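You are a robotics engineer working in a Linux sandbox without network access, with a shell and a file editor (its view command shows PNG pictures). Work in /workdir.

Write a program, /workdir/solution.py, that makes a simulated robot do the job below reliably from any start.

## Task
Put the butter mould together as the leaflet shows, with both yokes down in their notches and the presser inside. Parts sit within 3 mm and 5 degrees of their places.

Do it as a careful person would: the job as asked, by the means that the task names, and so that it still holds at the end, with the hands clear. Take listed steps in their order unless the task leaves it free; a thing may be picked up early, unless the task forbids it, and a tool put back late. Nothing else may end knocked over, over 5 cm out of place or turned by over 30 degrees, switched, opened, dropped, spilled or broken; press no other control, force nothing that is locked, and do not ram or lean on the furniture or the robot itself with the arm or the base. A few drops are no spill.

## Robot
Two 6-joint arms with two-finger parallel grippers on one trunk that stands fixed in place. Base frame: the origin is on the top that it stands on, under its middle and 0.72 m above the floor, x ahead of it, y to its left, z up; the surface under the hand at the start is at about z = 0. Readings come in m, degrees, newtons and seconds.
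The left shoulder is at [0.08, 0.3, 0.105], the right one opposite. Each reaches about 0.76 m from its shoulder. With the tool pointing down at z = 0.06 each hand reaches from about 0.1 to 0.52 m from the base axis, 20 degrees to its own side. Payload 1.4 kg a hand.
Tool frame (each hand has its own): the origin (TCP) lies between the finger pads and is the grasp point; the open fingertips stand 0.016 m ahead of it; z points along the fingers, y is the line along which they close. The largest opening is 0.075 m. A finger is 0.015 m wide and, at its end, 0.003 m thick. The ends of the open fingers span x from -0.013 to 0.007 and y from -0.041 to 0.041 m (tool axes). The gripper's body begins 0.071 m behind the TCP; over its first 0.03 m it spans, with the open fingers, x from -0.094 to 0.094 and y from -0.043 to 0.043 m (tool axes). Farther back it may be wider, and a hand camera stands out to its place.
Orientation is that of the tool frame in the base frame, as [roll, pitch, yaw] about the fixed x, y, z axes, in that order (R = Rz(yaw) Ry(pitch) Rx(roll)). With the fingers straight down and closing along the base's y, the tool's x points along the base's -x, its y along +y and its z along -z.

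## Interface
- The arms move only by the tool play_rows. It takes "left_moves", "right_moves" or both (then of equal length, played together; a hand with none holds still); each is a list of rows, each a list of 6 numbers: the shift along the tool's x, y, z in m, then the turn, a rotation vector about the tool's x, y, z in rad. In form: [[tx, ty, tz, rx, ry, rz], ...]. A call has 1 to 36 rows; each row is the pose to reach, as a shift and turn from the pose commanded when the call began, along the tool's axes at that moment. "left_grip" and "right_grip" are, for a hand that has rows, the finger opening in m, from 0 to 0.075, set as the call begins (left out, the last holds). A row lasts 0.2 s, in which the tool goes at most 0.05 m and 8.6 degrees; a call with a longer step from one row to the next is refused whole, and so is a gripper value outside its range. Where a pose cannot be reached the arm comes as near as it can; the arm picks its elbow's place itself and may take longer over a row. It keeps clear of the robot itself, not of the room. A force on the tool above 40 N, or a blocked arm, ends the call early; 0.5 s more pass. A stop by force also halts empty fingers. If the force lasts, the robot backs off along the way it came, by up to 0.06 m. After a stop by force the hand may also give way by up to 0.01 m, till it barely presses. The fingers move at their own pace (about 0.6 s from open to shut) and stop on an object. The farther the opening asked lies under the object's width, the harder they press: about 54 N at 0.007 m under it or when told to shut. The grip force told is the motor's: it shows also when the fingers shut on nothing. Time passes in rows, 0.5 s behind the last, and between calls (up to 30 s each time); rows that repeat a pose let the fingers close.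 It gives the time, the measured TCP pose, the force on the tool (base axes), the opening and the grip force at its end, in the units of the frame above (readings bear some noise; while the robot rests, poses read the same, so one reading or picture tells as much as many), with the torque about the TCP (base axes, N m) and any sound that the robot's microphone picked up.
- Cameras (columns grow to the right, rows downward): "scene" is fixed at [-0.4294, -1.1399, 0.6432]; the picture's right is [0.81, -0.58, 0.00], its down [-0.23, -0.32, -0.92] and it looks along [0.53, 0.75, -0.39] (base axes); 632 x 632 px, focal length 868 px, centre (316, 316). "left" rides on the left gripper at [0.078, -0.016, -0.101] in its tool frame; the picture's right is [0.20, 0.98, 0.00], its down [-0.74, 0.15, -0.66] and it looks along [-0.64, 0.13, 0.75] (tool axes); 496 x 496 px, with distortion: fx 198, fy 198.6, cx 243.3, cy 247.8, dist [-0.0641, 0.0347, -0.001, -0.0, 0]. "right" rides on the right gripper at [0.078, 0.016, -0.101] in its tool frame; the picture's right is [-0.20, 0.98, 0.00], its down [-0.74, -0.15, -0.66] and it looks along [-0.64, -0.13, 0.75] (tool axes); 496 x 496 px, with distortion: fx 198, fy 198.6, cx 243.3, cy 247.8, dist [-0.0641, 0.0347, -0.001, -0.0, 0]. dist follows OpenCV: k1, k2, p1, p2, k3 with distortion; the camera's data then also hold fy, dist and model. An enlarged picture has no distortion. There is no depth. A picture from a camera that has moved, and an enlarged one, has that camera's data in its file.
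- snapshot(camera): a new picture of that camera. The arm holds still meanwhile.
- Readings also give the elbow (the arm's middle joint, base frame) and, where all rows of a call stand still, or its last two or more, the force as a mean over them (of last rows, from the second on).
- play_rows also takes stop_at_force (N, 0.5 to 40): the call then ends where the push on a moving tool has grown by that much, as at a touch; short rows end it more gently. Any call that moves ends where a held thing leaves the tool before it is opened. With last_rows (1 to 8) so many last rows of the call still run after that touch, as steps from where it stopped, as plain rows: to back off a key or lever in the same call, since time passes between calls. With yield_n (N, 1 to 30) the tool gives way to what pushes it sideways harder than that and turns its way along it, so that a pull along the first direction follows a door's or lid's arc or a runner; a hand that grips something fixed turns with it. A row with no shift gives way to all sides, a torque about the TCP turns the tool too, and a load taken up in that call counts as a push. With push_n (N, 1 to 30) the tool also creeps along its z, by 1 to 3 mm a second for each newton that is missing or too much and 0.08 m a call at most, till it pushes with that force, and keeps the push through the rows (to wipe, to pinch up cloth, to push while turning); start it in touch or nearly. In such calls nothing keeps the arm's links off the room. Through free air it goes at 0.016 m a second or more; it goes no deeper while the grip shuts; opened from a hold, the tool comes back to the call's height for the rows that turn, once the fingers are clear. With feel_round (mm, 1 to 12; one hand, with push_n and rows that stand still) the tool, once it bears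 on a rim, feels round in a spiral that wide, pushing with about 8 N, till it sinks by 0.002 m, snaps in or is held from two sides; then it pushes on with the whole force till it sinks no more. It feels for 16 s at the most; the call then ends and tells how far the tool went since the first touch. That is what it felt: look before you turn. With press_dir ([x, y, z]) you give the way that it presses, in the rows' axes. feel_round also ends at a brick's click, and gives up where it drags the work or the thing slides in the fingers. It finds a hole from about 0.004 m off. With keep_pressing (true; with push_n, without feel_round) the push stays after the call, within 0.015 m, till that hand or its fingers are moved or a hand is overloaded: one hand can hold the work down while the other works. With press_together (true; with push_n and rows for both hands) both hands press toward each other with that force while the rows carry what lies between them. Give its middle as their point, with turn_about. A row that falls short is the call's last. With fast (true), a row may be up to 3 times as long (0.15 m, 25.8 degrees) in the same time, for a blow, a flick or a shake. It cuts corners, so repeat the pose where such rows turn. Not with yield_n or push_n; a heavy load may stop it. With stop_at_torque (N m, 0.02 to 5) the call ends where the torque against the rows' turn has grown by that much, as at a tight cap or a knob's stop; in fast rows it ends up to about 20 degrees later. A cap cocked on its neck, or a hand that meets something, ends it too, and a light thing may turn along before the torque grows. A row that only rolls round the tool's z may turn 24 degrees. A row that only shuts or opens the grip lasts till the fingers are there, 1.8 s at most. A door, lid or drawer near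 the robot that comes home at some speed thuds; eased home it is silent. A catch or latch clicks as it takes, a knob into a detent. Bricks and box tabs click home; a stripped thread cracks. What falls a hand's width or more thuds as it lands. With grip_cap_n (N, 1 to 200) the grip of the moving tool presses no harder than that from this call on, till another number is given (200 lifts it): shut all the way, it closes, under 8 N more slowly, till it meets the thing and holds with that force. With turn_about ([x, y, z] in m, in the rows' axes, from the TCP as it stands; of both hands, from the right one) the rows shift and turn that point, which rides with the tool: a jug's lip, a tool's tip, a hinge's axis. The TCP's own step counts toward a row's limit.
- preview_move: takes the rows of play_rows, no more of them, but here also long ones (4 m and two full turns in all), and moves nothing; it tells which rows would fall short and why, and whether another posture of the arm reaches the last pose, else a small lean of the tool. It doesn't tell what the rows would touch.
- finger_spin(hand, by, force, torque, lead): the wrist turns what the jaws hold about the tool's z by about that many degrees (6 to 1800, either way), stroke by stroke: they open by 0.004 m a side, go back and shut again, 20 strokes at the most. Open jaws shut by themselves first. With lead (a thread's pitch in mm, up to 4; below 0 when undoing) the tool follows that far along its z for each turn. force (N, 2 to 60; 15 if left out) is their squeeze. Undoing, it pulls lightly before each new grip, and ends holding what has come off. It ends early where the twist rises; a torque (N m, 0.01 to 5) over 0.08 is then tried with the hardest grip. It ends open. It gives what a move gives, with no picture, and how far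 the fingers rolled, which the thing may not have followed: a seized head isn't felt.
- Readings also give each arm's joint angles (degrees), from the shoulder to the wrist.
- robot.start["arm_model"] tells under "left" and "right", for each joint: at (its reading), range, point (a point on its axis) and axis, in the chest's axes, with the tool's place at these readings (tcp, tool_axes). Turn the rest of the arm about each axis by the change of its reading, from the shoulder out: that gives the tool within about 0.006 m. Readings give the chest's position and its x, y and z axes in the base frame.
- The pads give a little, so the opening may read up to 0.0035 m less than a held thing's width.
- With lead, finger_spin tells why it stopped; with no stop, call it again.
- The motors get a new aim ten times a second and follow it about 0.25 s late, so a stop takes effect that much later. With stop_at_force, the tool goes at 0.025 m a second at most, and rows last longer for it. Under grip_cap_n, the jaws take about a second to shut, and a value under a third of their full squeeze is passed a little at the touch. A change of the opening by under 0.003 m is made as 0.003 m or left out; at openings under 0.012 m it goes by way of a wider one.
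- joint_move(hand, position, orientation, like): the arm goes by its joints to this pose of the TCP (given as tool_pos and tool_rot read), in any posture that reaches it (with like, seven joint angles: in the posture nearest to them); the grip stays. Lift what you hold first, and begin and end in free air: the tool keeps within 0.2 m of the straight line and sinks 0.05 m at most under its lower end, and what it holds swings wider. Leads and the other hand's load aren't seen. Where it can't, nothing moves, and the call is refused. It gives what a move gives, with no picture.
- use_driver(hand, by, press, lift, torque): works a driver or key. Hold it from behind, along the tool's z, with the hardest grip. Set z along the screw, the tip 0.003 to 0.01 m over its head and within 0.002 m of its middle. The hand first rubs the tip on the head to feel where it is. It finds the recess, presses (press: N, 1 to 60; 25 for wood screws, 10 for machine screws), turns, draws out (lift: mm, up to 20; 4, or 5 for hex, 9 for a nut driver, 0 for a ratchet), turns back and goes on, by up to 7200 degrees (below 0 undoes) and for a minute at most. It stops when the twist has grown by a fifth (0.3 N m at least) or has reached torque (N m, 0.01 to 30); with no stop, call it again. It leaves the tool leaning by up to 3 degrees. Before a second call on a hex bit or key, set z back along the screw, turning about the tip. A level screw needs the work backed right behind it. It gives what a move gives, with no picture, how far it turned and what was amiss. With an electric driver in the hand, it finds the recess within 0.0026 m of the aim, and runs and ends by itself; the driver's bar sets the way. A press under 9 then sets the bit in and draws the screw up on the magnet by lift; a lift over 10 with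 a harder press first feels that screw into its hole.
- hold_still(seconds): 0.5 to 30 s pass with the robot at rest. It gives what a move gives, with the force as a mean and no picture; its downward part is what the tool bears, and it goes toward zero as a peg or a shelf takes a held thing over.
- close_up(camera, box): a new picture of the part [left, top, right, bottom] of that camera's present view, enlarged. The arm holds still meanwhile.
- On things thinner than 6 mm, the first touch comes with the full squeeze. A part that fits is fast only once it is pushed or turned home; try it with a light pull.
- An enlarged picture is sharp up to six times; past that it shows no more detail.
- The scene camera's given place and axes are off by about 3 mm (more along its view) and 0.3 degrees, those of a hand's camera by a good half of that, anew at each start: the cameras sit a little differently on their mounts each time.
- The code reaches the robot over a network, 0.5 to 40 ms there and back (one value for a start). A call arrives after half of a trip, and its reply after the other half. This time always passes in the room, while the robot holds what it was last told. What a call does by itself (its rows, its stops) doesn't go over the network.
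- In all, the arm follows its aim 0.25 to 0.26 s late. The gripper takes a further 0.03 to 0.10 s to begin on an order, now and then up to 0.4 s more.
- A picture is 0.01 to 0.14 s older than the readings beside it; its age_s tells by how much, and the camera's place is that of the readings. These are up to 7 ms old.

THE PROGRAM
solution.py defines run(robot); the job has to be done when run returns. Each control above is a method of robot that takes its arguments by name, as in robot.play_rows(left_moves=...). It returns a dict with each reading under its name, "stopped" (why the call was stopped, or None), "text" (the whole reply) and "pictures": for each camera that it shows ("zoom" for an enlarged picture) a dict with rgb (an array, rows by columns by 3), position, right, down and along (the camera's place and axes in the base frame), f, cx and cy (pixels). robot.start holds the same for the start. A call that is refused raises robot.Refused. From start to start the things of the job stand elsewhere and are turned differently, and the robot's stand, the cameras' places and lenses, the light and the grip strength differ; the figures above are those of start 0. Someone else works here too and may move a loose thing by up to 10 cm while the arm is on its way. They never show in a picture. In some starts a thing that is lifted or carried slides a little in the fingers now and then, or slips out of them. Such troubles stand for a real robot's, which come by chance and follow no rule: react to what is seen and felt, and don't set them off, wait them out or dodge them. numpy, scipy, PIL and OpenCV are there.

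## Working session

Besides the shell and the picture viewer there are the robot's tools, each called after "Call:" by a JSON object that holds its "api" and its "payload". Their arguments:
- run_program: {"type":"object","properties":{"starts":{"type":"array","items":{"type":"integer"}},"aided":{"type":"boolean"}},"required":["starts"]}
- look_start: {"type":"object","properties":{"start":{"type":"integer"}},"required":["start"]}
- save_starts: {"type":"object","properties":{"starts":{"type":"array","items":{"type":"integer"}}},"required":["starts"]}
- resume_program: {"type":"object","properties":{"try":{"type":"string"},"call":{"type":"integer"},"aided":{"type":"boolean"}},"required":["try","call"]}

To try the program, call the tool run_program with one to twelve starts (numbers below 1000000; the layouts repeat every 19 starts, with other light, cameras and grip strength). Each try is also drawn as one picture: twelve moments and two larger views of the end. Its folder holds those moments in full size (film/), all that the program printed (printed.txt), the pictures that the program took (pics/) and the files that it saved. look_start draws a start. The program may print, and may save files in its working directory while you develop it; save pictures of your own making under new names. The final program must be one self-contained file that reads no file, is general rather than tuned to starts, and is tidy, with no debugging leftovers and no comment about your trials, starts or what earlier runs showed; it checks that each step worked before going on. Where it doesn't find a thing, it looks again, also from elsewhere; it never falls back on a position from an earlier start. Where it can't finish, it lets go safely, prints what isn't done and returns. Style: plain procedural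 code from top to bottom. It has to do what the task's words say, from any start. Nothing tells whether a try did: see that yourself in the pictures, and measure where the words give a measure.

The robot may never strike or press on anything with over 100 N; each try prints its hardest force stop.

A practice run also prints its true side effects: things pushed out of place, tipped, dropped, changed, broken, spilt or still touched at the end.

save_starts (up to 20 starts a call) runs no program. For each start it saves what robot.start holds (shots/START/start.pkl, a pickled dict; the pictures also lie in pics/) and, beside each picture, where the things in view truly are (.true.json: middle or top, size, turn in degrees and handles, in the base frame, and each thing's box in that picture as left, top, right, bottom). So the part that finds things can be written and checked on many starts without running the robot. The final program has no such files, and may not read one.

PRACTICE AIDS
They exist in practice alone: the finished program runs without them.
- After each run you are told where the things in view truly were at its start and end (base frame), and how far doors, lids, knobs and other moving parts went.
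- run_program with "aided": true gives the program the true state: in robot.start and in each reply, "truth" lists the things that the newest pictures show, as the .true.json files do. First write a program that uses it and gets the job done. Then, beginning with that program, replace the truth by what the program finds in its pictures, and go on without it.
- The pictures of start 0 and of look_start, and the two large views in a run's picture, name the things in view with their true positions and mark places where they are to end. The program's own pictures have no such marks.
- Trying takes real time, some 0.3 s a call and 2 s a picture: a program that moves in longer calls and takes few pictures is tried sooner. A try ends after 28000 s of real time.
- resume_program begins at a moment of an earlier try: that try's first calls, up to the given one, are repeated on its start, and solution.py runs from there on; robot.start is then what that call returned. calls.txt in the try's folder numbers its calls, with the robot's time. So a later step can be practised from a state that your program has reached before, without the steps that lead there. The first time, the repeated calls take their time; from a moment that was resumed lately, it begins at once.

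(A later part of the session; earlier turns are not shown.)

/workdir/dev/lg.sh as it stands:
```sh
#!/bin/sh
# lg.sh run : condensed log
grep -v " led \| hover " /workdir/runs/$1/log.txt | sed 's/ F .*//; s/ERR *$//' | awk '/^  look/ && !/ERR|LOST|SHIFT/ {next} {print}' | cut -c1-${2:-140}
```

Call:
{"api": "run_program", "payload": {"starts": [7001,7002,7003,7004,7005,7006,7007,7008,7009,7010,7011,7012], "aided": true}}

```text
start 7001: the program ran to its end; ended at 481 s after 260 calls; force stops 0; side effects: none; picture: runs/057_start7001/film.png
truly, at the start (base frame, m): carved mould base middle [0.231, -0.067, 0.011], turned -161.0 degrees; mould side middle [0.345, 0.168, 0.046], turned 0.0 degrees; mould end middle [0.325, -0.284, 0.046], turned -90.0 degrees; mould yoke middle [0.337, 0.252, 0.019], turned -76.0 degrees; mould side middle [0.345, 0.112, 0.046], turned 0.0 degrees; mould end middle [0.325, -0.336, 0.046], turned -90.0 degrees; mould yoke middle [0.309, 0.331, 0.019], turned 131.0 degrees; butter presser middle [0.437, -0.157, 0.05], turned 92.0 degrees; cream crock middle [0.685, 0.4, 0.075], turned -90.0 degrees; leaflet middle [0.637, 0.01, 0.133], turned -77.0 degrees; butter crock middle [0.695, -0.56, 0.045], turned -90.0 degrees
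truly, at the end (base frame, m): carved mould base middle [0.234, -0.067, 0.011], turned -163.0 degrees; mould side middle [0.223, -0.033, 0.05], turned 17.0 degrees; mould end middle [0.291, -0.05, 0.05], turned 17.0 degrees; mould yoke middle [0.159, -0.09, 0.076], turned -163.0 degrees; mould side middle [0.244, -0.102, 0.05], turned -163.0 degrees; mould end middle [0.176, -0.085, 0.05], turned 17.0 degrees; mould yoke middle [0.308, -0.045, 0.076], turned 17.0 degrees; butter presser middle [0.233, -0.069, 0.072], turned -163.0 degrees
[227] Setback: presser has been moved
[260] The mould is put together.

start 7002: the program ran to its end; ended at 426 s after 231 calls; force stops 0; side effects: none; picture: runs/057_start7002/film.png
truly, at the start (base frame, m): carved mould base middle [0.35, -0.279, 0.011], turned -55.0 degrees; mould side middle [0.295, 0.018, 0.046], turned 0.0 degrees; mould end middle [0.275, -0.434, 0.046], turned -90.0 degrees; mould yoke middle [0.392, 0.077, 0.019], turned -76.0 degrees; mould side middle [0.295, -0.038, 0.046], turned 0.0 degrees; mould end middle [0.275, -0.486, 0.046], turned -90.0 degrees; mould yoke middle [0.227, 0.156, 0.019], turned -179.0 degrees; butter presser middle [0.349, -0.623, 0.05], turned 8.0 degrees; leaflet middle [0.576, -0.373, 0.133], turned -90.0 degrees; cream crock middle [0.635, 0.25, 0.075], turned -90.0 degrees
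truly, at the end (base frame, m): carved mould base middle [0.349, -0.278, 0.011], turned -55.0 degrees; mould side middle [0.319, -0.298, 0.05], turned 125.0 degrees; mould end middle [0.314, -0.229, 0.05], turned -55.0 degrees; mould yoke middle [0.394, -0.341, 0.076], turned -55.0 degrees; mould side middle [0.379, -0.257, 0.05], turned -55.0 degrees; mould end middle [0.384, -0.327, 0.05], turned -55.0 degrees; mould yoke middle [0.304, -0.214, 0.076], turned 125.0 degrees; butter presser middle [0.348, -0.277, 0.072], turned 125.0 degrees
[231] The mould is put together.

start 7003: the program ran to its end; ended at 539 s after 286 calls; force stops 0; side effects: none; picture: runs/057_start7003/film.png
truly, at the start (base frame, m): carved mould base middle [0.429, -0.135, 0.011], turned 175.0 degrees; mould side middle [0.345, 0.168, 0.046], turned 0.0 degrees; mould end middle [0.325, -0.284, 0.046], turned -90.0 degrees; mould yoke middle [0.359, 0.266, 0.019], turned 176.0 degrees; mould side middle [0.345, 0.112, 0.046], turned 0.0 degrees; mould end middle [0.325, -0.336, 0.046], turned -90.0 degrees; mould yoke middle [0.21, -0.036, 0.019], turned 84.0 degrees; butter presser middle [0.243, -0.546, 0.05], turned -10.0 degrees; cream crock middle [0.685, 0.4, 0.075], turned -90.0 degrees; leaflet middle [0.678, -0.115, 0.133], turned -93.0 degrees; butter crock middle [0.695, -0.56, 0.045], turned -90.0 degrees
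truly, at the end (base frame, m): carved mould base middle [0.431, -0.14, 0.011], turned 175.0 degrees; mould side middle [0.427, -0.176, 0.05], turned 175.0 degrees; mould end middle [0.49, -0.146, 0.05], turned -5.0 degrees; mould yoke middle [0.508, -0.148, 0.076], turned -5.0 degrees; mould side middle [0.434, -0.104, 0.05], turned -5.0 degrees; mould end middle [0.37, -0.135, 0.05], turned -5.0 degrees; mould yoke middle [0.353, -0.133, 0.076], turned 175.0 degrees; butter presser middle [0.429, -0.141, 0.072], turned 175.0 degrees
[286] The mould is put together.

start 7004: the program ran to its end; ended at 635 s after 322 calls; force stops 0; side effects: none; picture: runs/057_start7004/film.png
truly, at the start (base frame, m): carved mould base middle [0.386, -0.007, 0.011], turned -29.0 degrees; mould side middle [0.345, 0.268, 0.046], turned 0.0 degrees; mould end middle [0.325, -0.184, 0.046], turned -90.0 degrees; mould yoke middle [0.138, 0.438, 0.019], turned 82.0 degrees; mould side middle [0.345, 0.212, 0.046], turned 0.0 degrees; mould end middle [0.325, -0.236, 0.046], turned -90.0 degrees; mould yoke middle [0.326, 0.374, 0.019], turned -25.0 degrees; butter presser middle [0.303, -0.376, 0.05], turned 55.0 degrees; butter crock middle [0.695, -0.46, 0.045], turned -90.0 degrees; cream crock middle [0.685, 0.5, 0.075], turned -90.0 degrees; leaflet middle [0.675, 0.05, 0.133], turned -95.0 degrees
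truly, at the end (base frame, m): carved mould base middle [0.384, -0.007, 0.011], turned -28.0 degrees; mould side middle [0.401, 0.024, 0.05], turned -28.0 degrees; mould end middle [0.437, -0.036, 0.05], turned -28.0 degrees; mould yoke middle [0.315, 0.029, 0.076], turned 152.0 degrees; mould side middle [0.367, -0.039, 0.05], turned 152.0 degrees; mould end middle [0.331, 0.021, 0.05], turned -28.0 degrees; mould yoke middle [0.453, -0.044, 0.076], turned 152.0 degrees; butter presser middle [0.383, -0.008, 0.072], turned 152.0 degrees
[322] The mould is put together.

start 7005: the program ran to its end; ended at 517 s after 281 calls; force stops 0; side effects: none; picture: runs/057_start7005/film.png
truly, at the start (base frame, m): carved mould base middle [0.317, 0.002, 0.011], turned 126.0 degrees; mould side middle [0.345, 0.268, 0.046], turned 0.0 degrees; mould end middle [0.325, -0.184, 0.046], turned -90.0 degrees; mould yoke middle [0.408, 0.413, 0.019], turned 63.0 degrees; mould side middle [0.345, 0.212, 0.046], turned 0.0 degrees; mould end middle [0.325, -0.236, 0.046], turned -90.0 degrees; mould yoke middle [0.247, 0.159, 0.019], turned 77.0 degrees; butter presser middle [0.389, -0.37, 0.05], turned -35.0 degrees; leaflet middle [0.652, -0.102, 0.133], turned -79.0 degrees; butter crock middle [0.695, -0.46, 0.045], turned -90.0 degrees; cream crock middle [0.685, 0.5, 0.075], turned -90.0 degrees
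truly, at the end (base frame, m): carved mould base middle [0.315, 0.003, 0.011], turned 125.0 degrees; mould side middle [0.285, -0.017, 0.05], turned 125.0 degrees; mould end middle [0.281, 0.052, 0.05], turned -55.0 degrees; mould yoke middle [0.359, -0.061, 0.076], turned -56.0 degrees; mould side middle [0.345, 0.023, 0.05], turned -55.0 degrees; mould end middle [0.349, -0.047, 0.05], turned -56.0 degrees; mould yoke middle [0.271, 0.067, 0.076], turned 124.0 degrees; butter presser middle [0.315, 0.002, 0.072], turned -56.0 degrees
[281] The mould is put together.

start 7006: the program ran to its end; ended at 470 s after 248 calls; force stops 0; side effects: none; picture: runs/057_start7006/film.png
truly, at the start (base frame, m): carved mould base middle [0.27, -0.248, 0.011], turned -62.0 degrees; mould side middle [0.295, 0.018, 0.046], turned 0.0 degrees; mould end middle [0.275, -0.434, 0.046], turned -90.0 degrees; mould yoke middle [0.464, -0.013, 0.019], turned 41.0 degrees; mould side middle [0.295, -0.038, 0.046], turned 0.0 degrees; mould end middle [0.275, -0.486, 0.046], turned -90.0 degrees; mould yoke middle [0.24, 0.162, 0.019], turned -2.0 degrees; butter presser middle [0.286, -0.626, 0.05], turned 40.0 degrees; leaflet middle [0.576, -0.383, 0.133], turned -90.0 degrees; cream crock middle [0.635, 0.25, 0.075], turned -90.0 degrees
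truly, at the end (base frame, m): carved mould base middle [0.271, -0.247, 0.011], turned -63.0 degrees; mould side middle [0.238, -0.263, 0.05], turned 117.0 degrees; mould end middle [0.297, -0.301, 0.05], turned -63.0 degrees; mould yoke middle [0.235, -0.177, 0.076], turned -63.0 degrees; mould side middle [0.303, -0.231, 0.05], turned -63.0 degrees; mould end middle [0.243, -0.193, 0.05], turned -63.0 degrees; mould yoke middle [0.305, -0.317, 0.076], turned -63.0 degrees; butter presser middle [0.27, -0.248, 0.072], turned 117.0 degrees
[248] The mould is put together.

start 7007: the program ran to its end; ended at 552 s after 290 calls; force stops 0; side effects: none; picture: runs/057_start7007/film.png
truly, at the start (base frame, m): carved mould base middle [0.28, -0.092, 0.011], turned 18.0 degrees; mould side middle [0.295, 0.118, 0.046], turned 0.0 degrees; mould end middle [0.275, -0.334, 0.046], turned -90.0 degrees; mould yoke middle [0.358, 0.193, 0.019], turned -100.0 degrees; mould side middle [0.295, 0.062, 0.046], turned 0.0 degrees; mould end middle [0.275, -0.386, 0.046], turned -90.0 degrees; mould yoke middle [0.164, 0.209, 0.019], turned 3.0 degrees; butter presser middle [0.192, -0.525, 0.05], turned -127.0 degrees; leaflet middle [0.589, -0.188, 0.133], turned -97.0 degrees; cream crock middle [0.635, 0.35, 0.075], turned -90.0 degrees; butter crock middle [0.645, -0.61, 0.045], turned -90.0 degrees
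truly, at the end (base frame, m): carved mould base middle [0.28, -0.092, 0.011], turned 17.0 degrees; mould side middle [0.29, -0.127, 0.05], turned -163.0 degrees; mould end middle [0.223, -0.11, 0.05], turned 17.0 degrees; mould yoke middle [0.205, -0.115, 0.076], turned -163.0 degrees; mould side middle [0.269, -0.058, 0.05], turned 17.0 degrees; mould end middle [0.337, -0.074, 0.05], turned 17.0 degrees; mould yoke middle [0.354, -0.069, 0.076], turned -163.0 degrees; butter presser middle [0.28, -0.093, 0.072], turned 17.0 degrees
[107] Setback: end 2 did not go home
[290] The mould is put together.

start 7008: the program ran to its end; ended at 527 s after 290 calls; force stops 0; side effects: none; picture: runs/057_start7008/film.png
truly, at the start (base frame, m): carved mould base middle [0.254, -0.126, 0.011], turned 70.0 degrees; mould side middle [0.345, 0.168, 0.046], turned 0.0 degrees; mould end middle [0.325, -0.284, 0.046], turned -90.0 degrees; mould yoke middle [0.287, 0.232, 0.019], turned 41.0 degrees; mould side middle [0.345, 0.112, 0.046], turned 0.0 degrees; mould end middle [0.325, -0.336, 0.046], turned -90.0 degrees; mould yoke middle [0.438, 0.356, 0.019], turned -101.0 degrees; butter presser middle [0.184, -0.429, 0.05], turned -102.0 degrees; leaflet middle [0.559, -0.221, 0.133], turned -72.0 degrees; cream crock middle [0.685, 0.4, 0.075], turned -90.0 degrees; butter crock middle [0.695, -0.56, 0.045], turned -90.0 degrees
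truly, at the end (base frame, m): carved mould base middle [0.252, -0.128, 0.011], turned 70.0 degrees; mould side middle [0.218, -0.115, 0.05], turned 70.0 degrees; mould end middle [0.23, -0.184, 0.05], turned -110.0 degrees; mould yoke middle [0.224, -0.201, 0.076], turned -110.0 degrees; mould side middle [0.285, -0.141, 0.05], turned -110.0 degrees; mould end middle [0.272, -0.071, 0.05], turned -110.0 degrees; mould yoke middle [0.279, -0.055, 0.076], turned -110.0 degrees; butter presser middle [0.252, -0.129, 0.072], turned -111.0 degrees
[290] The mould is put together.

start 7009: the program ran to its end; ended at 512 s after 269 calls; force stops 0; side effects: none; picture: runs/057_start7009/film.png
truly, at the start (base frame, m): carved mould base middle [0.388, -0.18, 0.011], turned -90.0 degrees; mould side middle [0.345, 0.068, 0.046], turned 0.0 degrees; mould end middle [0.325, -0.384, 0.046], turned -90.0 degrees; mould yoke middle [0.141, 0.16, 0.019], turned 30.0 degrees; mould side middle [0.345, 0.012, 0.046], turned 0.0 degrees; mould end middle [0.325, -0.436, 0.046], turned -90.0 degrees; mould yoke middle [0.393, 0.306, 0.019], turned -176.0 degrees; butter presser middle [0.296, -0.609, 0.05], turned -2.0 degrees; leaflet middle [0.623, -0.203, 0.133], turned -86.0 degrees; cream crock middle [0.685, 0.3, 0.075], turned -90.0 degrees
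truly, at the end (base frame, m): carved mould base middle [0.385, -0.183, 0.011], turned -91.0 degrees; mould side middle [0.421, -0.184, 0.05], turned -91.0 degrees; mould end middle [0.386, -0.123, 0.05], turned -91.0 degrees; mould yoke middle [0.384, -0.262, 0.076], turned -91.0 degrees; mould side middle [0.349, -0.183, 0.05], turned 89.0 degrees; mould end middle [0.384, -0.243, 0.05], turned -91.0 degrees; mould yoke middle [0.386, -0.106, 0.076], turned -91.0 degrees; butter presser middle [0.384, -0.184, 0.072], turned 89.0 degrees
[269] The mould is put together.

start 7010: the program ran to its end; ended at 495 s after 263 calls; force stops 0; side effects: none; picture: runs/057_start7010/film.png
truly, at the start (base frame, m): carved mould base middle [0.24, -0.111, 0.011], turned 148.0 degrees; mould side middle [0.345, 0.168, 0.046], turned 0.0 degrees; mould end middle [0.325, -0.284, 0.046], turned -90.0 degrees; mould yoke middle [0.438, -0.097, 0.019], turned -175.0 degrees; mould side middle [0.345, 0.112, 0.046], turned 0.0 degrees; mould end middle [0.325, -0.336, 0.046], turned -90.0 degrees; mould yoke middle [0.277, 0.319, 0.019], turned -28.0 degrees; butter presser middle [0.197, -0.433, 0.05], turned 39.0 degrees; leaflet middle [0.625, -0.122, 0.133], turned -75.0 degrees; cream crock middle [0.685, 0.4, 0.075], turned -90.0 degrees; butter crock middle [0.695, -0.56, 0.045], turned -90.0 degrees
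truly, at the end (base frame, m): carved mould base middle [0.24, -0.109, 0.011], turned 147.0 degrees; mould side middle [0.259, -0.078, 0.05], turned -32.0 degrees; mould end middle [0.189, -0.077, 0.05], turned -32.0 degrees; mould yoke middle [0.174, -0.067, 0.076], turned 147.0 degrees; mould side middle [0.22, -0.139, 0.05], turned 148.0 degrees; mould end middle [0.29, -0.141, 0.05], turned -33.0 degrees; mould yoke middle [0.305, -0.15, 0.076], turned 147.0 degrees; butter presser middle [0.239, -0.108, 0.072], turned 148.0 degrees
[263] The mould is put together.

start 7011: the program ran to its end; ended at 589 s after 303 calls; force stops 0; side effects: none; picture: runs/057_start7011/film.png
truly, at the start (base frame, m): carved mould base middle [0.352, -0.102, 0.011], turned 51.0 degrees; mould side middle [0.295, 0.118, 0.046], turned 0.0 degrees; mould end middle [0.275, -0.334, 0.046], turned -90.0 degrees; mould yoke middle [0.455, 0.16, 0.019], turned -36.0 degrees; mould side middle [0.295, 0.062, 0.046], turned 0.0 degrees; mould end middle [0.275, -0.386, 0.046], turned -90.0 degrees; mould yoke middle [0.257, 0.264, 0.019], turned 98.0 degrees; butter presser middle [0.248, -0.505, 0.05], turned 112.0 degrees; leaflet middle [0.608, -0.203, 0.133], turned -96.0 degrees; cream crock middle [0.635, 0.35, 0.075], turned -90.0 degrees; butter crock middle [0.645, -0.61, 0.045], turned -90.0 degrees
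truly, at the end (base frame, m): carved mould base middle [0.352, -0.101, 0.011], turned 51.0 degrees; mould side middle [0.38, -0.124, 0.05], turned -129.0 degrees; mould end middle [0.39, -0.054, 0.05], turned -129.0 degrees; mould yoke middle [0.401, -0.041, 0.076], turned -129.0 degrees; mould side middle [0.324, -0.078, 0.05], turned 51.0 degrees; mould end middle [0.313, -0.147, 0.05], turned -129.0 degrees; mould yoke middle [0.302, -0.161, 0.076], turned 51.0 degrees; butter presser middle [0.351, -0.102, 0.072], turned -129.0 degrees
[303] The mould is put together.

start 7012: the program ran to its end; ended at 504 s after 280 calls; force stops 0; side effects: none; picture: runs/057_start7012/film.png
truly, at the start (base frame, m): carved mould base middle [0.379, 0.052, 0.011], turned -180.0 degrees; mould side middle [0.345, 0.268, 0.046], turned 0.0 degrees; mould end middle [0.325, -0.184, 0.046], turned -90.0 degrees; mould yoke middle [0.325, 0.373, 0.019], turned -76.0 degrees; mould side middle [0.345, 0.212, 0.046], turned 0.0 degrees; mould end middle [0.325, -0.236, 0.046], turned -90.0 degrees; mould yoke middle [0.148, 0.054, 0.019], turned 87.0 degrees; butter presser middle [0.412, -0.105, 0.05], turned 25.0 degrees; butter crock middle [0.695, -0.46, 0.045], turned -90.0 degrees; leaflet middle [0.669, 0.058, 0.133], turned -88.0 degrees; cream crock middle [0.685, 0.5, 0.075], turned -90.0 degrees
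truly, at the end (base frame, m): carved mould base middle [0.379, 0.055, 0.011], turned -180.0 degrees; mould side middle [0.378, 0.091, 0.05], turned 0.0 degrees; mould end middle [0.439, 0.055, 0.05], turned 0.0 degrees; mould yoke middle [0.301, 0.054, 0.076], turned -180.0 degrees; mould side middle [0.379, 0.019, 0.05], turned -180.0 degrees; mould end middle [0.318, 0.054, 0.05], turned 0.0 degrees; mould yoke middle [0.456, 0.055, 0.076], turned -180.0 degrees; butter presser middle [0.378, 0.054, 0.072], turned 0.0 degrees
[280] The mould is put together.
```

```bash
cd /workdir; cp -r src dev/src_v12; dev/lg.sh 057_start7007 170 | sed -n '/TAKE end 2/,/TAKE yoke/p' | head -70
```

```text
TAKE end 2 right call 75 [ 0.  0. 54.] [ 0.3  0.  -1. ]
  look 30 c85 right base:30/1.00 end2:56/0.71   ERR end2[ 2 -1  5] end2-tilt4/1
 fit end 2 call 87 right (-1, 1) hold [ 0.1 -0.1 53.7]
  look 31 c89 right base:335/0.70 end2:56/0.52   ERR end2[0 0 5] end2-tilt3/1
  look 32 c90 scene base:296/0.80   ERR end2[0 0 5] end2-tilt4/1
  look 33 c93 right base:255/0.95 end2:40/0.45   ERR side2-tilt6/6 end2[1 0 5] end2-tilt4/1
  look 34 c94 scene base:172/0.67   ERR side2-tilt6/6 end2[1 0 5] end2-tilt4/1
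      leans 5.9 0.0
  look 35 c96 right base:253/0.98 end2:38/0.47   ERR side2-tilt4/4 end2[1 0 5] end2-tilt3/0
  look 36 c97 scene base:155/0.87   ERR side2-tilt3/4 end2[1 0 5] end2-tilt3/0
      leans 3.5 0.3
  look 37 c99 right base:252/0.98 end2:39/0.51   ERR end2[1 0 5] end2-tilt4/0
  look 38 c100 scene base:204/0.93   ERR end2[1 0 5] end2-tilt4/0
      leans 0.1 0.4
  look 39 c106 right base:170/0.98   ERR end2[2 0 5]
  look 40 c107 scene base:182/0.64   ERR end2[2 0 5]
      end [-1.2  0.   4.8] [-0.1  0.4 -0. ]
  base moved [ 0.1 -0.1] -0.2 q [ 49.  -7. 122.  54. -14. -54.]
>>> [107] Setback: end 2 did not go home
 fit end 2 call 109 right (-1, 1) hold [ 0.2 -0.2 53.8]
  look 41 c111 right base:183/0.87 side2:158/0.57 end2:56/0.59   ERR end2[1 1 3]
  look 42 c112 scene base:307/0.83   ERR end2[1 2 3]
  look 43 c114 right base:177/0.92 end2:58/0.83   ERR end2[0 1 3]
  look 44 c116 right base:176/0.95 end2:58/0.86   ERR end2[0 1 3]
  look 45 c118 right base:247/0.96 end2:42/0.71   ERR end2[ 0 -1  3]
  look 46 c119 scene base:283/0.88   ERR end2[ 0 -1  2]
      leans 0.1 0.1
  look 47 c125 right base:160/0.97   ERR end2[1 1 3]
  look 48 c126 scene base:264/0.88   ERR end2[1 0 3]
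      end [-0.2  0.3  3.5] [ 0.  -0.2  0.4]
  base moved [0. 0.] 0.2 q [ 40.  18.  95.  60. -13. -63.]
TAKE end 1 right call 131 [ 0.  0. 54.] [ 0.1  0.  -1. ]
 fit end 1 call 142 right (-1, 1) hold [ 1.3  0.  54.4]
  look 56 c148 right base:238/0.86 end1:42/0.57   ERR side1-tilt2/1
      leans -0.1 1.2
      end [-0.3  0.1  0.6] [ 0.1 -0.7  0.2]
  base moved [ 0.  -0.6] -0.1 q [ 54.  -3. 119.  57.  -7. -50.]
  look 60 c160 right base:243/0.91 end1:46/0.46 LOST ['end 1'] 
  look 61 c161 scene base:172/0.64 LOST ['end 1'] 
TAKE yoke 1 left call 163 [ 0.   0.  44.5] [ 0.3  0.  -1. ]
```

Call:
{"api": "run_program", "payload": {"starts": [7013,7014,7015,7016,7017,7018,7019,7020,7021,7022,7023,7024], "aided": true}}

```text
start 7013: the program ran to its end; ended at 586 s after 307 calls; force stops 0; side effects: none; picture: runs/058_start7013/film.png
truly, at the start (base frame, m): carved mould base middle [0.299, -0.201, 0.011], turned -135.0 degrees; mould side middle [0.345, 0.118, 0.046], turned 0.0 degrees; mould end middle [0.325, -0.334, 0.046], turned -90.0 degrees; mould yoke middle [0.168, 0.181, 0.019], turned 124.0 degrees; mould side middle [0.345, 0.062, 0.046], turned 0.0 degrees; mould end middle [0.325, -0.386, 0.046], turned -90.0 degrees; mould yoke middle [0.349, -0.02, 0.019], turned -122.0 degrees; butter presser middle [0.303, -0.484, 0.05], turned -167.0 degrees; leaflet middle [0.58, -0.271, 0.133], turned -84.0 degrees; cream crock middle [0.685, 0.35, 0.075], turned -90.0 degrees; butter crock middle [0.695, -0.61, 0.045], turned -90.0 degrees
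truly, at the end (base frame, m): carved mould base middle [0.301, -0.201, 0.011], turned -136.0 degrees; mould side middle [0.326, -0.227, 0.05], turned -136.0 degrees; mould end middle [0.257, -0.243, 0.05], turned -135.0 degrees; mould yoke middle [0.245, -0.256, 0.076], turned -135.0 degrees; mould side middle [0.275, -0.175, 0.05], turned 44.0 degrees; mould end middle [0.344, -0.159, 0.05], turned 44.0 degrees; mould yoke middle [0.356, -0.147, 0.076], turned -135.0 degrees; butter presser middle [0.299, -0.201, 0.072], turned -135.0 degrees
[307] The mould is put together.

start 7014: the program ran to its end; ended at 568 s after 309 calls; force stops 0; side effects: none; picture: runs/058_start7014/film.png
truly, at the start (base frame, m): carved mould base middle [0.278, -0.187, 0.011], turned -140.0 degrees; mould side middle [0.345, 0.018, 0.046], turned 0.0 degrees; mould end middle [0.325, -0.434, 0.046], turned -90.0 degrees; mould yoke middle [0.314, 0.086, 0.019], turned -107.0 degrees; mould side middle [0.345, -0.038, 0.046], turned 0.0 degrees; mould end middle [0.325, -0.486, 0.046], turned -90.0 degrees; mould yoke middle [0.486, 0.122, 0.019], turned -144.0 degrees; butter presser middle [0.53, -0.467, 0.05], turned 65.0 degrees; cream crock middle [0.685, 0.25, 0.075], turned -90.0 degrees
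truly, at the end (base frame, m): carved mould base middle [0.278, -0.186, 0.011], turned -140.0 degrees; mould side middle [0.301, -0.213, 0.05], turned -140.0 degrees; mould end middle [0.232, -0.224, 0.05], turned -140.0 degrees; mould yoke middle [0.338, -0.136, 0.076], turned -140.0 degrees; mould side middle [0.255, -0.158, 0.05], turned 39.0 degrees; mould end middle [0.325, -0.148, 0.05], turned -140.0 degrees; mould yoke middle [0.218, -0.235, 0.076], turned 39.0 degrees; butter presser middle [0.277, -0.186, 0.072], turned 40.0 degrees
[123] Setback: end 1 did not go home
[309] The mould is put together.

start 7015: the program ran to its end; ended at 516 s after 273 calls; force stops 0; side effects: none; picture: runs/058_start7015/film.png
truly, at the start (base frame, m): carved mould base middle [0.34, -0.151, 0.011], turned -122.0 degrees; mould side middle [0.295, 0.068, 0.046], turned 0.0 degrees; mould end middle [0.275, -0.384, 0.046], turned -90.0 degrees; mould yoke middle [0.274, 0.156, 0.019], turned 98.0 degrees; mould side middle [0.295, 0.012, 0.046], turned 0.0 degrees; mould end middle [0.275, -0.436, 0.046], turned -90.0 degrees; mould yoke middle [0.265, 0.275, 0.019], turned 53.0 degrees; butter presser middle [0.431, -0.403, 0.05], turned 112.0 degrees; leaflet middle [0.62, -0.19, 0.133], turned -94.0 degrees; cream crock middle [0.635, 0.3, 0.075], turned -90.0 degrees; butter crock middle [0.645, -0.66, 0.045], turned -90.0 degrees
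truly, at the end (base frame, m): carved mould base middle [0.34, -0.149, 0.011], turned -122.0 degrees; mould side middle [0.37, -0.168, 0.05], turned -122.0 degrees; mould end middle [0.307, -0.199, 0.05], turned -122.0 degrees; mould yoke middle [0.381, -0.083, 0.076], turned 58.0 degrees; mould side middle [0.309, -0.129, 0.05], turned 58.0 degrees; mould end middle [0.372, -0.098, 0.05], turned -122.0 degrees; mould yoke middle [0.298, -0.214, 0.076], turned -123.0 degrees; butter presser middle [0.338, -0.149, 0.072], turned 58.0 degrees
[273] The mould is put together.

start 7016: the program ran to its end; ended at 554 s after 299 calls; force stops 0; side effects: none; picture: runs/058_start7016/film.png
truly, at the start (base frame, m): carved mould base middle [0.236, 0.029, 0.011], turned 15.0 degrees; mould side middle [0.345, 0.268, 0.046], turned 0.0 degrees; mould end middle [0.325, -0.184, 0.046], turned -90.0 degrees; mould yoke middle [0.213, 0.345, 0.019], turned 89.0 degrees; mould side middle [0.345, 0.212, 0.046], turned 0.0 degrees; mould end middle [0.325, -0.236, 0.046], turned -90.0 degrees; mould yoke middle [0.444, -0.033, 0.019], turned -179.0 degrees; butter presser middle [0.237, -0.408, 0.05], turned 47.0 degrees; leaflet middle [0.615, 0.016, 0.133], turned -97.0 degrees; butter crock middle [0.695, -0.46, 0.045], turned -90.0 degrees; cream crock middle [0.685, 0.5, 0.075], turned -90.0 degrees
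truly, at the end (base frame, m): carved mould base middle [0.233, 0.032, 0.011], turned 14.0 degrees; mould side middle [0.241, -0.003, 0.05], turned -166.0 degrees; mould end middle [0.174, 0.017, 0.05], turned 14.0 degrees; mould yoke middle [0.308, 0.051, 0.076], turned -166.0 degrees; mould side middle [0.223, 0.067, 0.05], turned 14.0 degrees; mould end middle [0.291, 0.047, 0.05], turned 14.0 degrees; mould yoke middle [0.157, 0.012, 0.076], turned -166.0 degrees; butter presser middle [0.232, 0.031, 0.072], turned -166.0 degrees
[116] Setback: end 2 did not go home
[299] The mould is put together.

start 7017: the program ran to its end; ended at 536 s after 292 calls; force stops 0; side effects: none; picture: runs/058_start7017/film.png
truly, at the start (base frame, m): carved mould base middle [0.396, -0.184, 0.011], turned -129.0 degrees; mould side middle [0.345, 0.068, 0.046], turned 0.0 degrees; mould end middle [0.325, -0.384, 0.046], turned -90.0 degrees; mould yoke middle [0.47, 0.238, 0.019], turned 111.0 degrees; mould side middle [0.345, 0.012, 0.046], turned 0.0 degrees; mould end middle [0.325, -0.436, 0.046], turned -90.0 degrees; mould yoke middle [0.346, 0.124, 0.019], turned 95.0 degrees; butter presser middle [0.349, -0.586, 0.05], turned 72.0 degrees; leaflet middle [0.648, -0.266, 0.133], turned -85.0 degrees; cream crock middle [0.685, 0.3, 0.075], turned -90.0 degrees
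truly, at the end (base frame, m): carved mould base middle [0.394, -0.184, 0.011], turned -129.0 degrees; mould side middle [0.422, -0.206, 0.05], turned -129.0 degrees; mould end middle [0.356, -0.23, 0.05], turned -129.0 degrees; mould yoke middle [0.345, -0.244, 0.076], turned -129.0 degrees; mould side middle [0.366, -0.16, 0.05], turned 51.0 degrees; mould end middle [0.432, -0.137, 0.05], turned -129.0 degrees; mould yoke middle [0.443, -0.123, 0.076], turned 51.0 degrees; butter presser middle [0.393, -0.184, 0.072], turned 51.0 degrees
[292] The mould is put together.

start 7018: the program ran to its end; ended at 478 s after 255 calls; force stops 0; side effects: none; picture: runs/058_start7018/film.png
truly, at the start (base frame, m): carved mould base middle [0.25, -0.216, 0.011], turned 164.0 degrees; mould side middle [0.295, 0.018, 0.046], turned 0.0 degrees; mould end middle [0.275, -0.434, 0.046], turned -90.0 degrees; mould yoke middle [0.346, 0.202, 0.019], turned -80.0 degrees; mould side middle [0.295, -0.038, 0.046], turned 0.0 degrees; mould end middle [0.275, -0.486, 0.046], turned -90.0 degrees; mould yoke middle [0.392, -0.097, 0.019], turned 74.0 degrees; butter presser middle [0.329, -0.575, 0.05], turned -160.0 degrees; cream crock middle [0.635, 0.25, 0.075], turned -90.0 degrees; leaflet middle [0.571, -0.348, 0.133], turned -88.0 degrees
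truly, at the end (base frame, m): carved mould base middle [0.252, -0.218, 0.011], turned 164.0 degrees; mould side middle [0.241, -0.253, 0.05], turned 164.0 degrees; mould end middle [0.194, -0.202, 0.05], turned -16.0 degrees; mould yoke middle [0.176, -0.196, 0.076], turned 164.0 degrees; mould side middle [0.261, -0.183, 0.05], turned -16.0 degrees; mould end middle [0.309, -0.235, 0.05], turned -16.0 degrees; mould yoke middle [0.326, -0.24, 0.076], turned 164.0 degrees; butter presser middle [0.25, -0.219, 0.072], turned -16.0 degrees
[255] The mould is put together.

start 7019: the program ran to its end; ended at 566 s after 296 calls; force stops 0; side effects: none; picture: runs/058_start7019/film.png
truly, at the start (base frame, m): carved mould base middle [0.319, -0.154, 0.011], turned 117.0 degrees; mould side middle [0.345, 0.118, 0.046], turned 0.0 degrees; mould end middle [0.325, -0.334, 0.046], turned -90.0 degrees; mould yoke middle [0.148, 0.163, 0.019], turned -57.0 degrees; mould side middle [0.345, 0.062, 0.046], turned 0.0 degrees; mould end middle [0.325, -0.386, 0.046], turned -90.0 degrees; mould yoke middle [0.443, 0.243, 0.019], turned -61.0 degrees; butter presser middle [0.326, -0.543, 0.05], turned 92.0 degrees; cream crock middle [0.685, 0.35, 0.075], turned -90.0 degrees; leaflet middle [0.658, -0.111, 0.133], turned -100.0 degrees; butter crock middle [0.695, -0.61, 0.045], turned -90.0 degrees
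truly, at the end (base frame, m): carved mould base middle [0.317, -0.149, 0.011], turned 116.0 degrees; mould side middle [0.285, -0.165, 0.05], turned 116.0 degrees; mould end middle [0.344, -0.203, 0.05], turned -64.0 degrees; mould yoke middle [0.283, -0.079, 0.076], turned -64.0 degrees; mould side middle [0.35, -0.133, 0.05], turned -64.0 degrees; mould end middle [0.291, -0.095, 0.05], turned -64.0 degrees; mould yoke middle [0.352, -0.219, 0.076], turned 116.0 degrees; butter presser middle [0.316, -0.149, 0.072], turned 116.0 degrees
[296] The mould is put together.

start 7020: the program ran to its end; ended at 490 s after 264 calls; force stops 0; side effects: none; picture: runs/058_start7020/film.png
truly, at the start (base frame, m): carved mould base middle [0.231, -0.067, 0.011], turned -161.0 degrees; mould side middle [0.345, 0.168, 0.046], turned 0.0 degrees; mould end middle [0.325, -0.284, 0.046], turned -90.0 degrees; mould yoke middle [0.337, 0.252, 0.019], turned -76.0 degrees; mould side middle [0.345, 0.112, 0.046], turned 0.0 degrees; mould end middle [0.325, -0.336, 0.046], turned -90.0 degrees; mould yoke middle [0.309, 0.331, 0.019], turned 131.0 degrees; butter presser middle [0.437, -0.157, 0.05], turned 92.0 degrees; cream crock middle [0.685, 0.4, 0.075], turned -90.0 degrees; leaflet middle [0.637, 0.01, 0.133], turned -77.0 degrees; butter crock middle [0.695, -0.56, 0.045], turned -90.0 degrees
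truly, at the end (base frame, m): carved mould base middle [0.234, -0.065, 0.011], turned -162.0 degrees; mould side middle [0.223, -0.031, 0.05], turned 18.0 degrees; mould end middle [0.291, -0.047, 0.05], turned 18.0 degrees; mould yoke middle [0.159, -0.089, 0.076], turned -162.0 degrees; mould side middle [0.244, -0.1, 0.05], turned -162.0 degrees; mould end middle [0.177, -0.084, 0.05], turned 18.0 degrees; mould yoke middle [0.308, -0.042, 0.076], turned 17.0 degrees; butter presser middle [0.233, -0.066, 0.072], turned -163.0 degrees
[264] The mould is put together.

start 7021: the program ran to its end; ended at 465 s after 242 calls; force stops 0; side effects: none; picture: runs/058_start7021/film.png
truly, at the start (base frame, m): carved mould base middle [0.35, -0.279, 0.011], turned -55.0 degrees; mould side middle [0.295, 0.018, 0.046], turned 0.0 degrees; mould end middle [0.275, -0.434, 0.046], turned -90.0 degrees; mould yoke middle [0.392, 0.077, 0.019], turned -76.0 degrees; mould side middle [0.295, -0.038, 0.046], turned 0.0 degrees; mould end middle [0.275, -0.486, 0.046], turned -90.0 degrees; mould yoke middle [0.227, 0.156, 0.019], turned -179.0 degrees; butter presser middle [0.349, -0.623, 0.05], turned 8.0 degrees; leaflet middle [0.576, -0.373, 0.133], turned -90.0 degrees; cream crock middle [0.635, 0.25, 0.075], turned -90.0 degrees
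truly, at the end (base frame, m): carved mould base middle [0.349, -0.279, 0.011], turned -55.0 degrees; mould side middle [0.319, -0.3, 0.05], turned 125.0 degrees; mould end middle [0.383, -0.328, 0.05], turned -55.0 degrees; mould yoke middle [0.393, -0.343, 0.076], turned -55.0 degrees; mould side middle [0.378, -0.258, 0.05], turned -55.0 degrees; mould end middle [0.314, -0.23, 0.05], turned -55.0 degrees; mould yoke middle [0.304, -0.215, 0.076], turned 125.0 degrees; butter presser middle [0.347, -0.279, 0.072], turned 125.0 degrees
[242] The mould is put together.

start 7022: the program ran to its end; ended at 569 s after 301 calls; force stops 0; side effects: none; picture: runs/058_start7022/film.png
truly, at the start (base frame, m): carved mould base middle [0.429, -0.135, 0.011], turned 175.0 degrees; mould side middle [0.345, 0.168, 0.046], turned 0.0 degrees; mould end middle [0.325, -0.284, 0.046], turned -90.0 degrees; mould yoke middle [0.359, 0.266, 0.019], turned 176.0 degrees; mould side middle [0.345, 0.112, 0.046], turned 0.0 degrees; mould end middle [0.325, -0.336, 0.046], turned -90.0 degrees; mould yoke middle [0.21, -0.036, 0.019], turned 84.0 degrees; butter presser middle [0.243, -0.546, 0.05], turned -10.0 degrees; cream crock middle [0.685, 0.4, 0.075], turned -90.0 degrees; leaflet middle [0.678, -0.115, 0.133], turned -93.0 degrees; butter crock middle [0.695, -0.56, 0.045], turned -90.0 degrees
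truly, at the end (base frame, m): carved mould base middle [0.431, -0.134, 0.011], turned 174.0 degrees; mould side middle [0.427, -0.17, 0.05], turned 174.0 degrees; mould end middle [0.491, -0.141, 0.05], turned -6.0 degrees; mould yoke middle [0.509, -0.142, 0.076], turned -6.0 degrees; mould side middle [0.435, -0.098, 0.05], turned -6.0 degrees; mould end middle [0.371, -0.128, 0.05], turned -6.0 degrees; mould yoke middle [0.354, -0.126, 0.076], turned 174.0 degrees; butter presser middle [0.43, -0.135, 0.072], turned 174.0 degrees
[301] The mould is put together.

start 7023: the program ran to its end; ended at 628 s after 328 calls; force stops 0; side effects: none; picture: runs/058_start7023/film.png
truly, at the start (base frame, m): carved mould base middle [0.386, -0.007, 0.011], turned -29.0 degrees; mould side middle [0.345, 0.268, 0.046], turned 0.0 degrees; mould end middle [0.325, -0.184, 0.046], turned -90.0 degrees; mould yoke middle [0.138, 0.438, 0.019], turned 82.0 degrees; mould side middle [0.345, 0.212, 0.046], turned 0.0 degrees; mould end middle [0.325, -0.236, 0.046], turned -90.0 degrees; mould yoke middle [0.326, 0.374, 0.019], turned -25.0 degrees; butter presser middle [0.303, -0.376, 0.05], turned 55.0 degrees; butter crock middle [0.695, -0.46, 0.045], turned -90.0 degrees; cream crock middle [0.685, 0.5, 0.075], turned -90.0 degrees; leaflet middle [0.675, 0.05, 0.133], turned -95.0 degrees
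truly, at the end (base frame, m): carved mould base middle [0.384, -0.007, 0.011], turned -29.0 degrees; mould side middle [0.401, 0.024, 0.05], turned -29.0 degrees; mould end middle [0.331, 0.021, 0.05], turned -29.0 degrees; mould yoke middle [0.315, 0.03, 0.076], turned 151.0 degrees; mould side middle [0.366, -0.039, 0.05], turned 151.0 degrees; mould end middle [0.436, -0.037, 0.05], turned -29.0 degrees; mould yoke middle [0.452, -0.045, 0.076], turned 151.0 degrees; butter presser middle [0.382, -0.008, 0.072], turned 151.0 degrees
[328] The mould is put together.

start 7024: the program ran to its end; ended at 529 s after 288 calls; force stops 0; side effects: none; picture: runs/058_start7024/film.png
truly, at the start (base frame, m): carved mould base middle [0.317, 0.002, 0.011], turned 126.0 degrees; mould side middle [0.345, 0.268, 0.046], turned 0.0 degrees; mould end middle [0.325, -0.184, 0.046], turned -90.0 degrees; mould yoke middle [0.408, 0.413, 0.019], turned 63.0 degrees; mould side middle [0.345, 0.212, 0.046], turned 0.0 degrees; mould end middle [0.325, -0.236, 0.046], turned -90.0 degrees; mould yoke middle [0.247, 0.159, 0.019], turned 77.0 degrees; butter presser middle [0.389, -0.37, 0.05], turned -35.0 degrees; leaflet middle [0.652, -0.102, 0.133], turned -79.0 degrees; butter crock middle [0.695, -0.46, 0.045], turned -90.0 degrees; cream crock middle [0.685, 0.5, 0.075], turned -90.0 degrees
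truly, at the end (base frame, m): carved mould base middle [0.315, 0.004, 0.011], turned 125.0 degrees; mould side middle [0.285, -0.017, 0.05], turned 125.0 degrees; mould end middle [0.28, 0.053, 0.05], turned -55.0 degrees; mould yoke middle [0.359, -0.06, 0.076], turned -55.0 degrees; mould side middle [0.344, 0.025, 0.05], turned -55.0 degrees; mould end middle [0.348, -0.045, 0.05], turned -55.0 degrees; mould yoke middle [0.27, 0.068, 0.076], turned 125.0 degrees; butter presser middle [0.313, 0.004, 0.072], turned -55.0 degrees
[288] The mould is put together.
```

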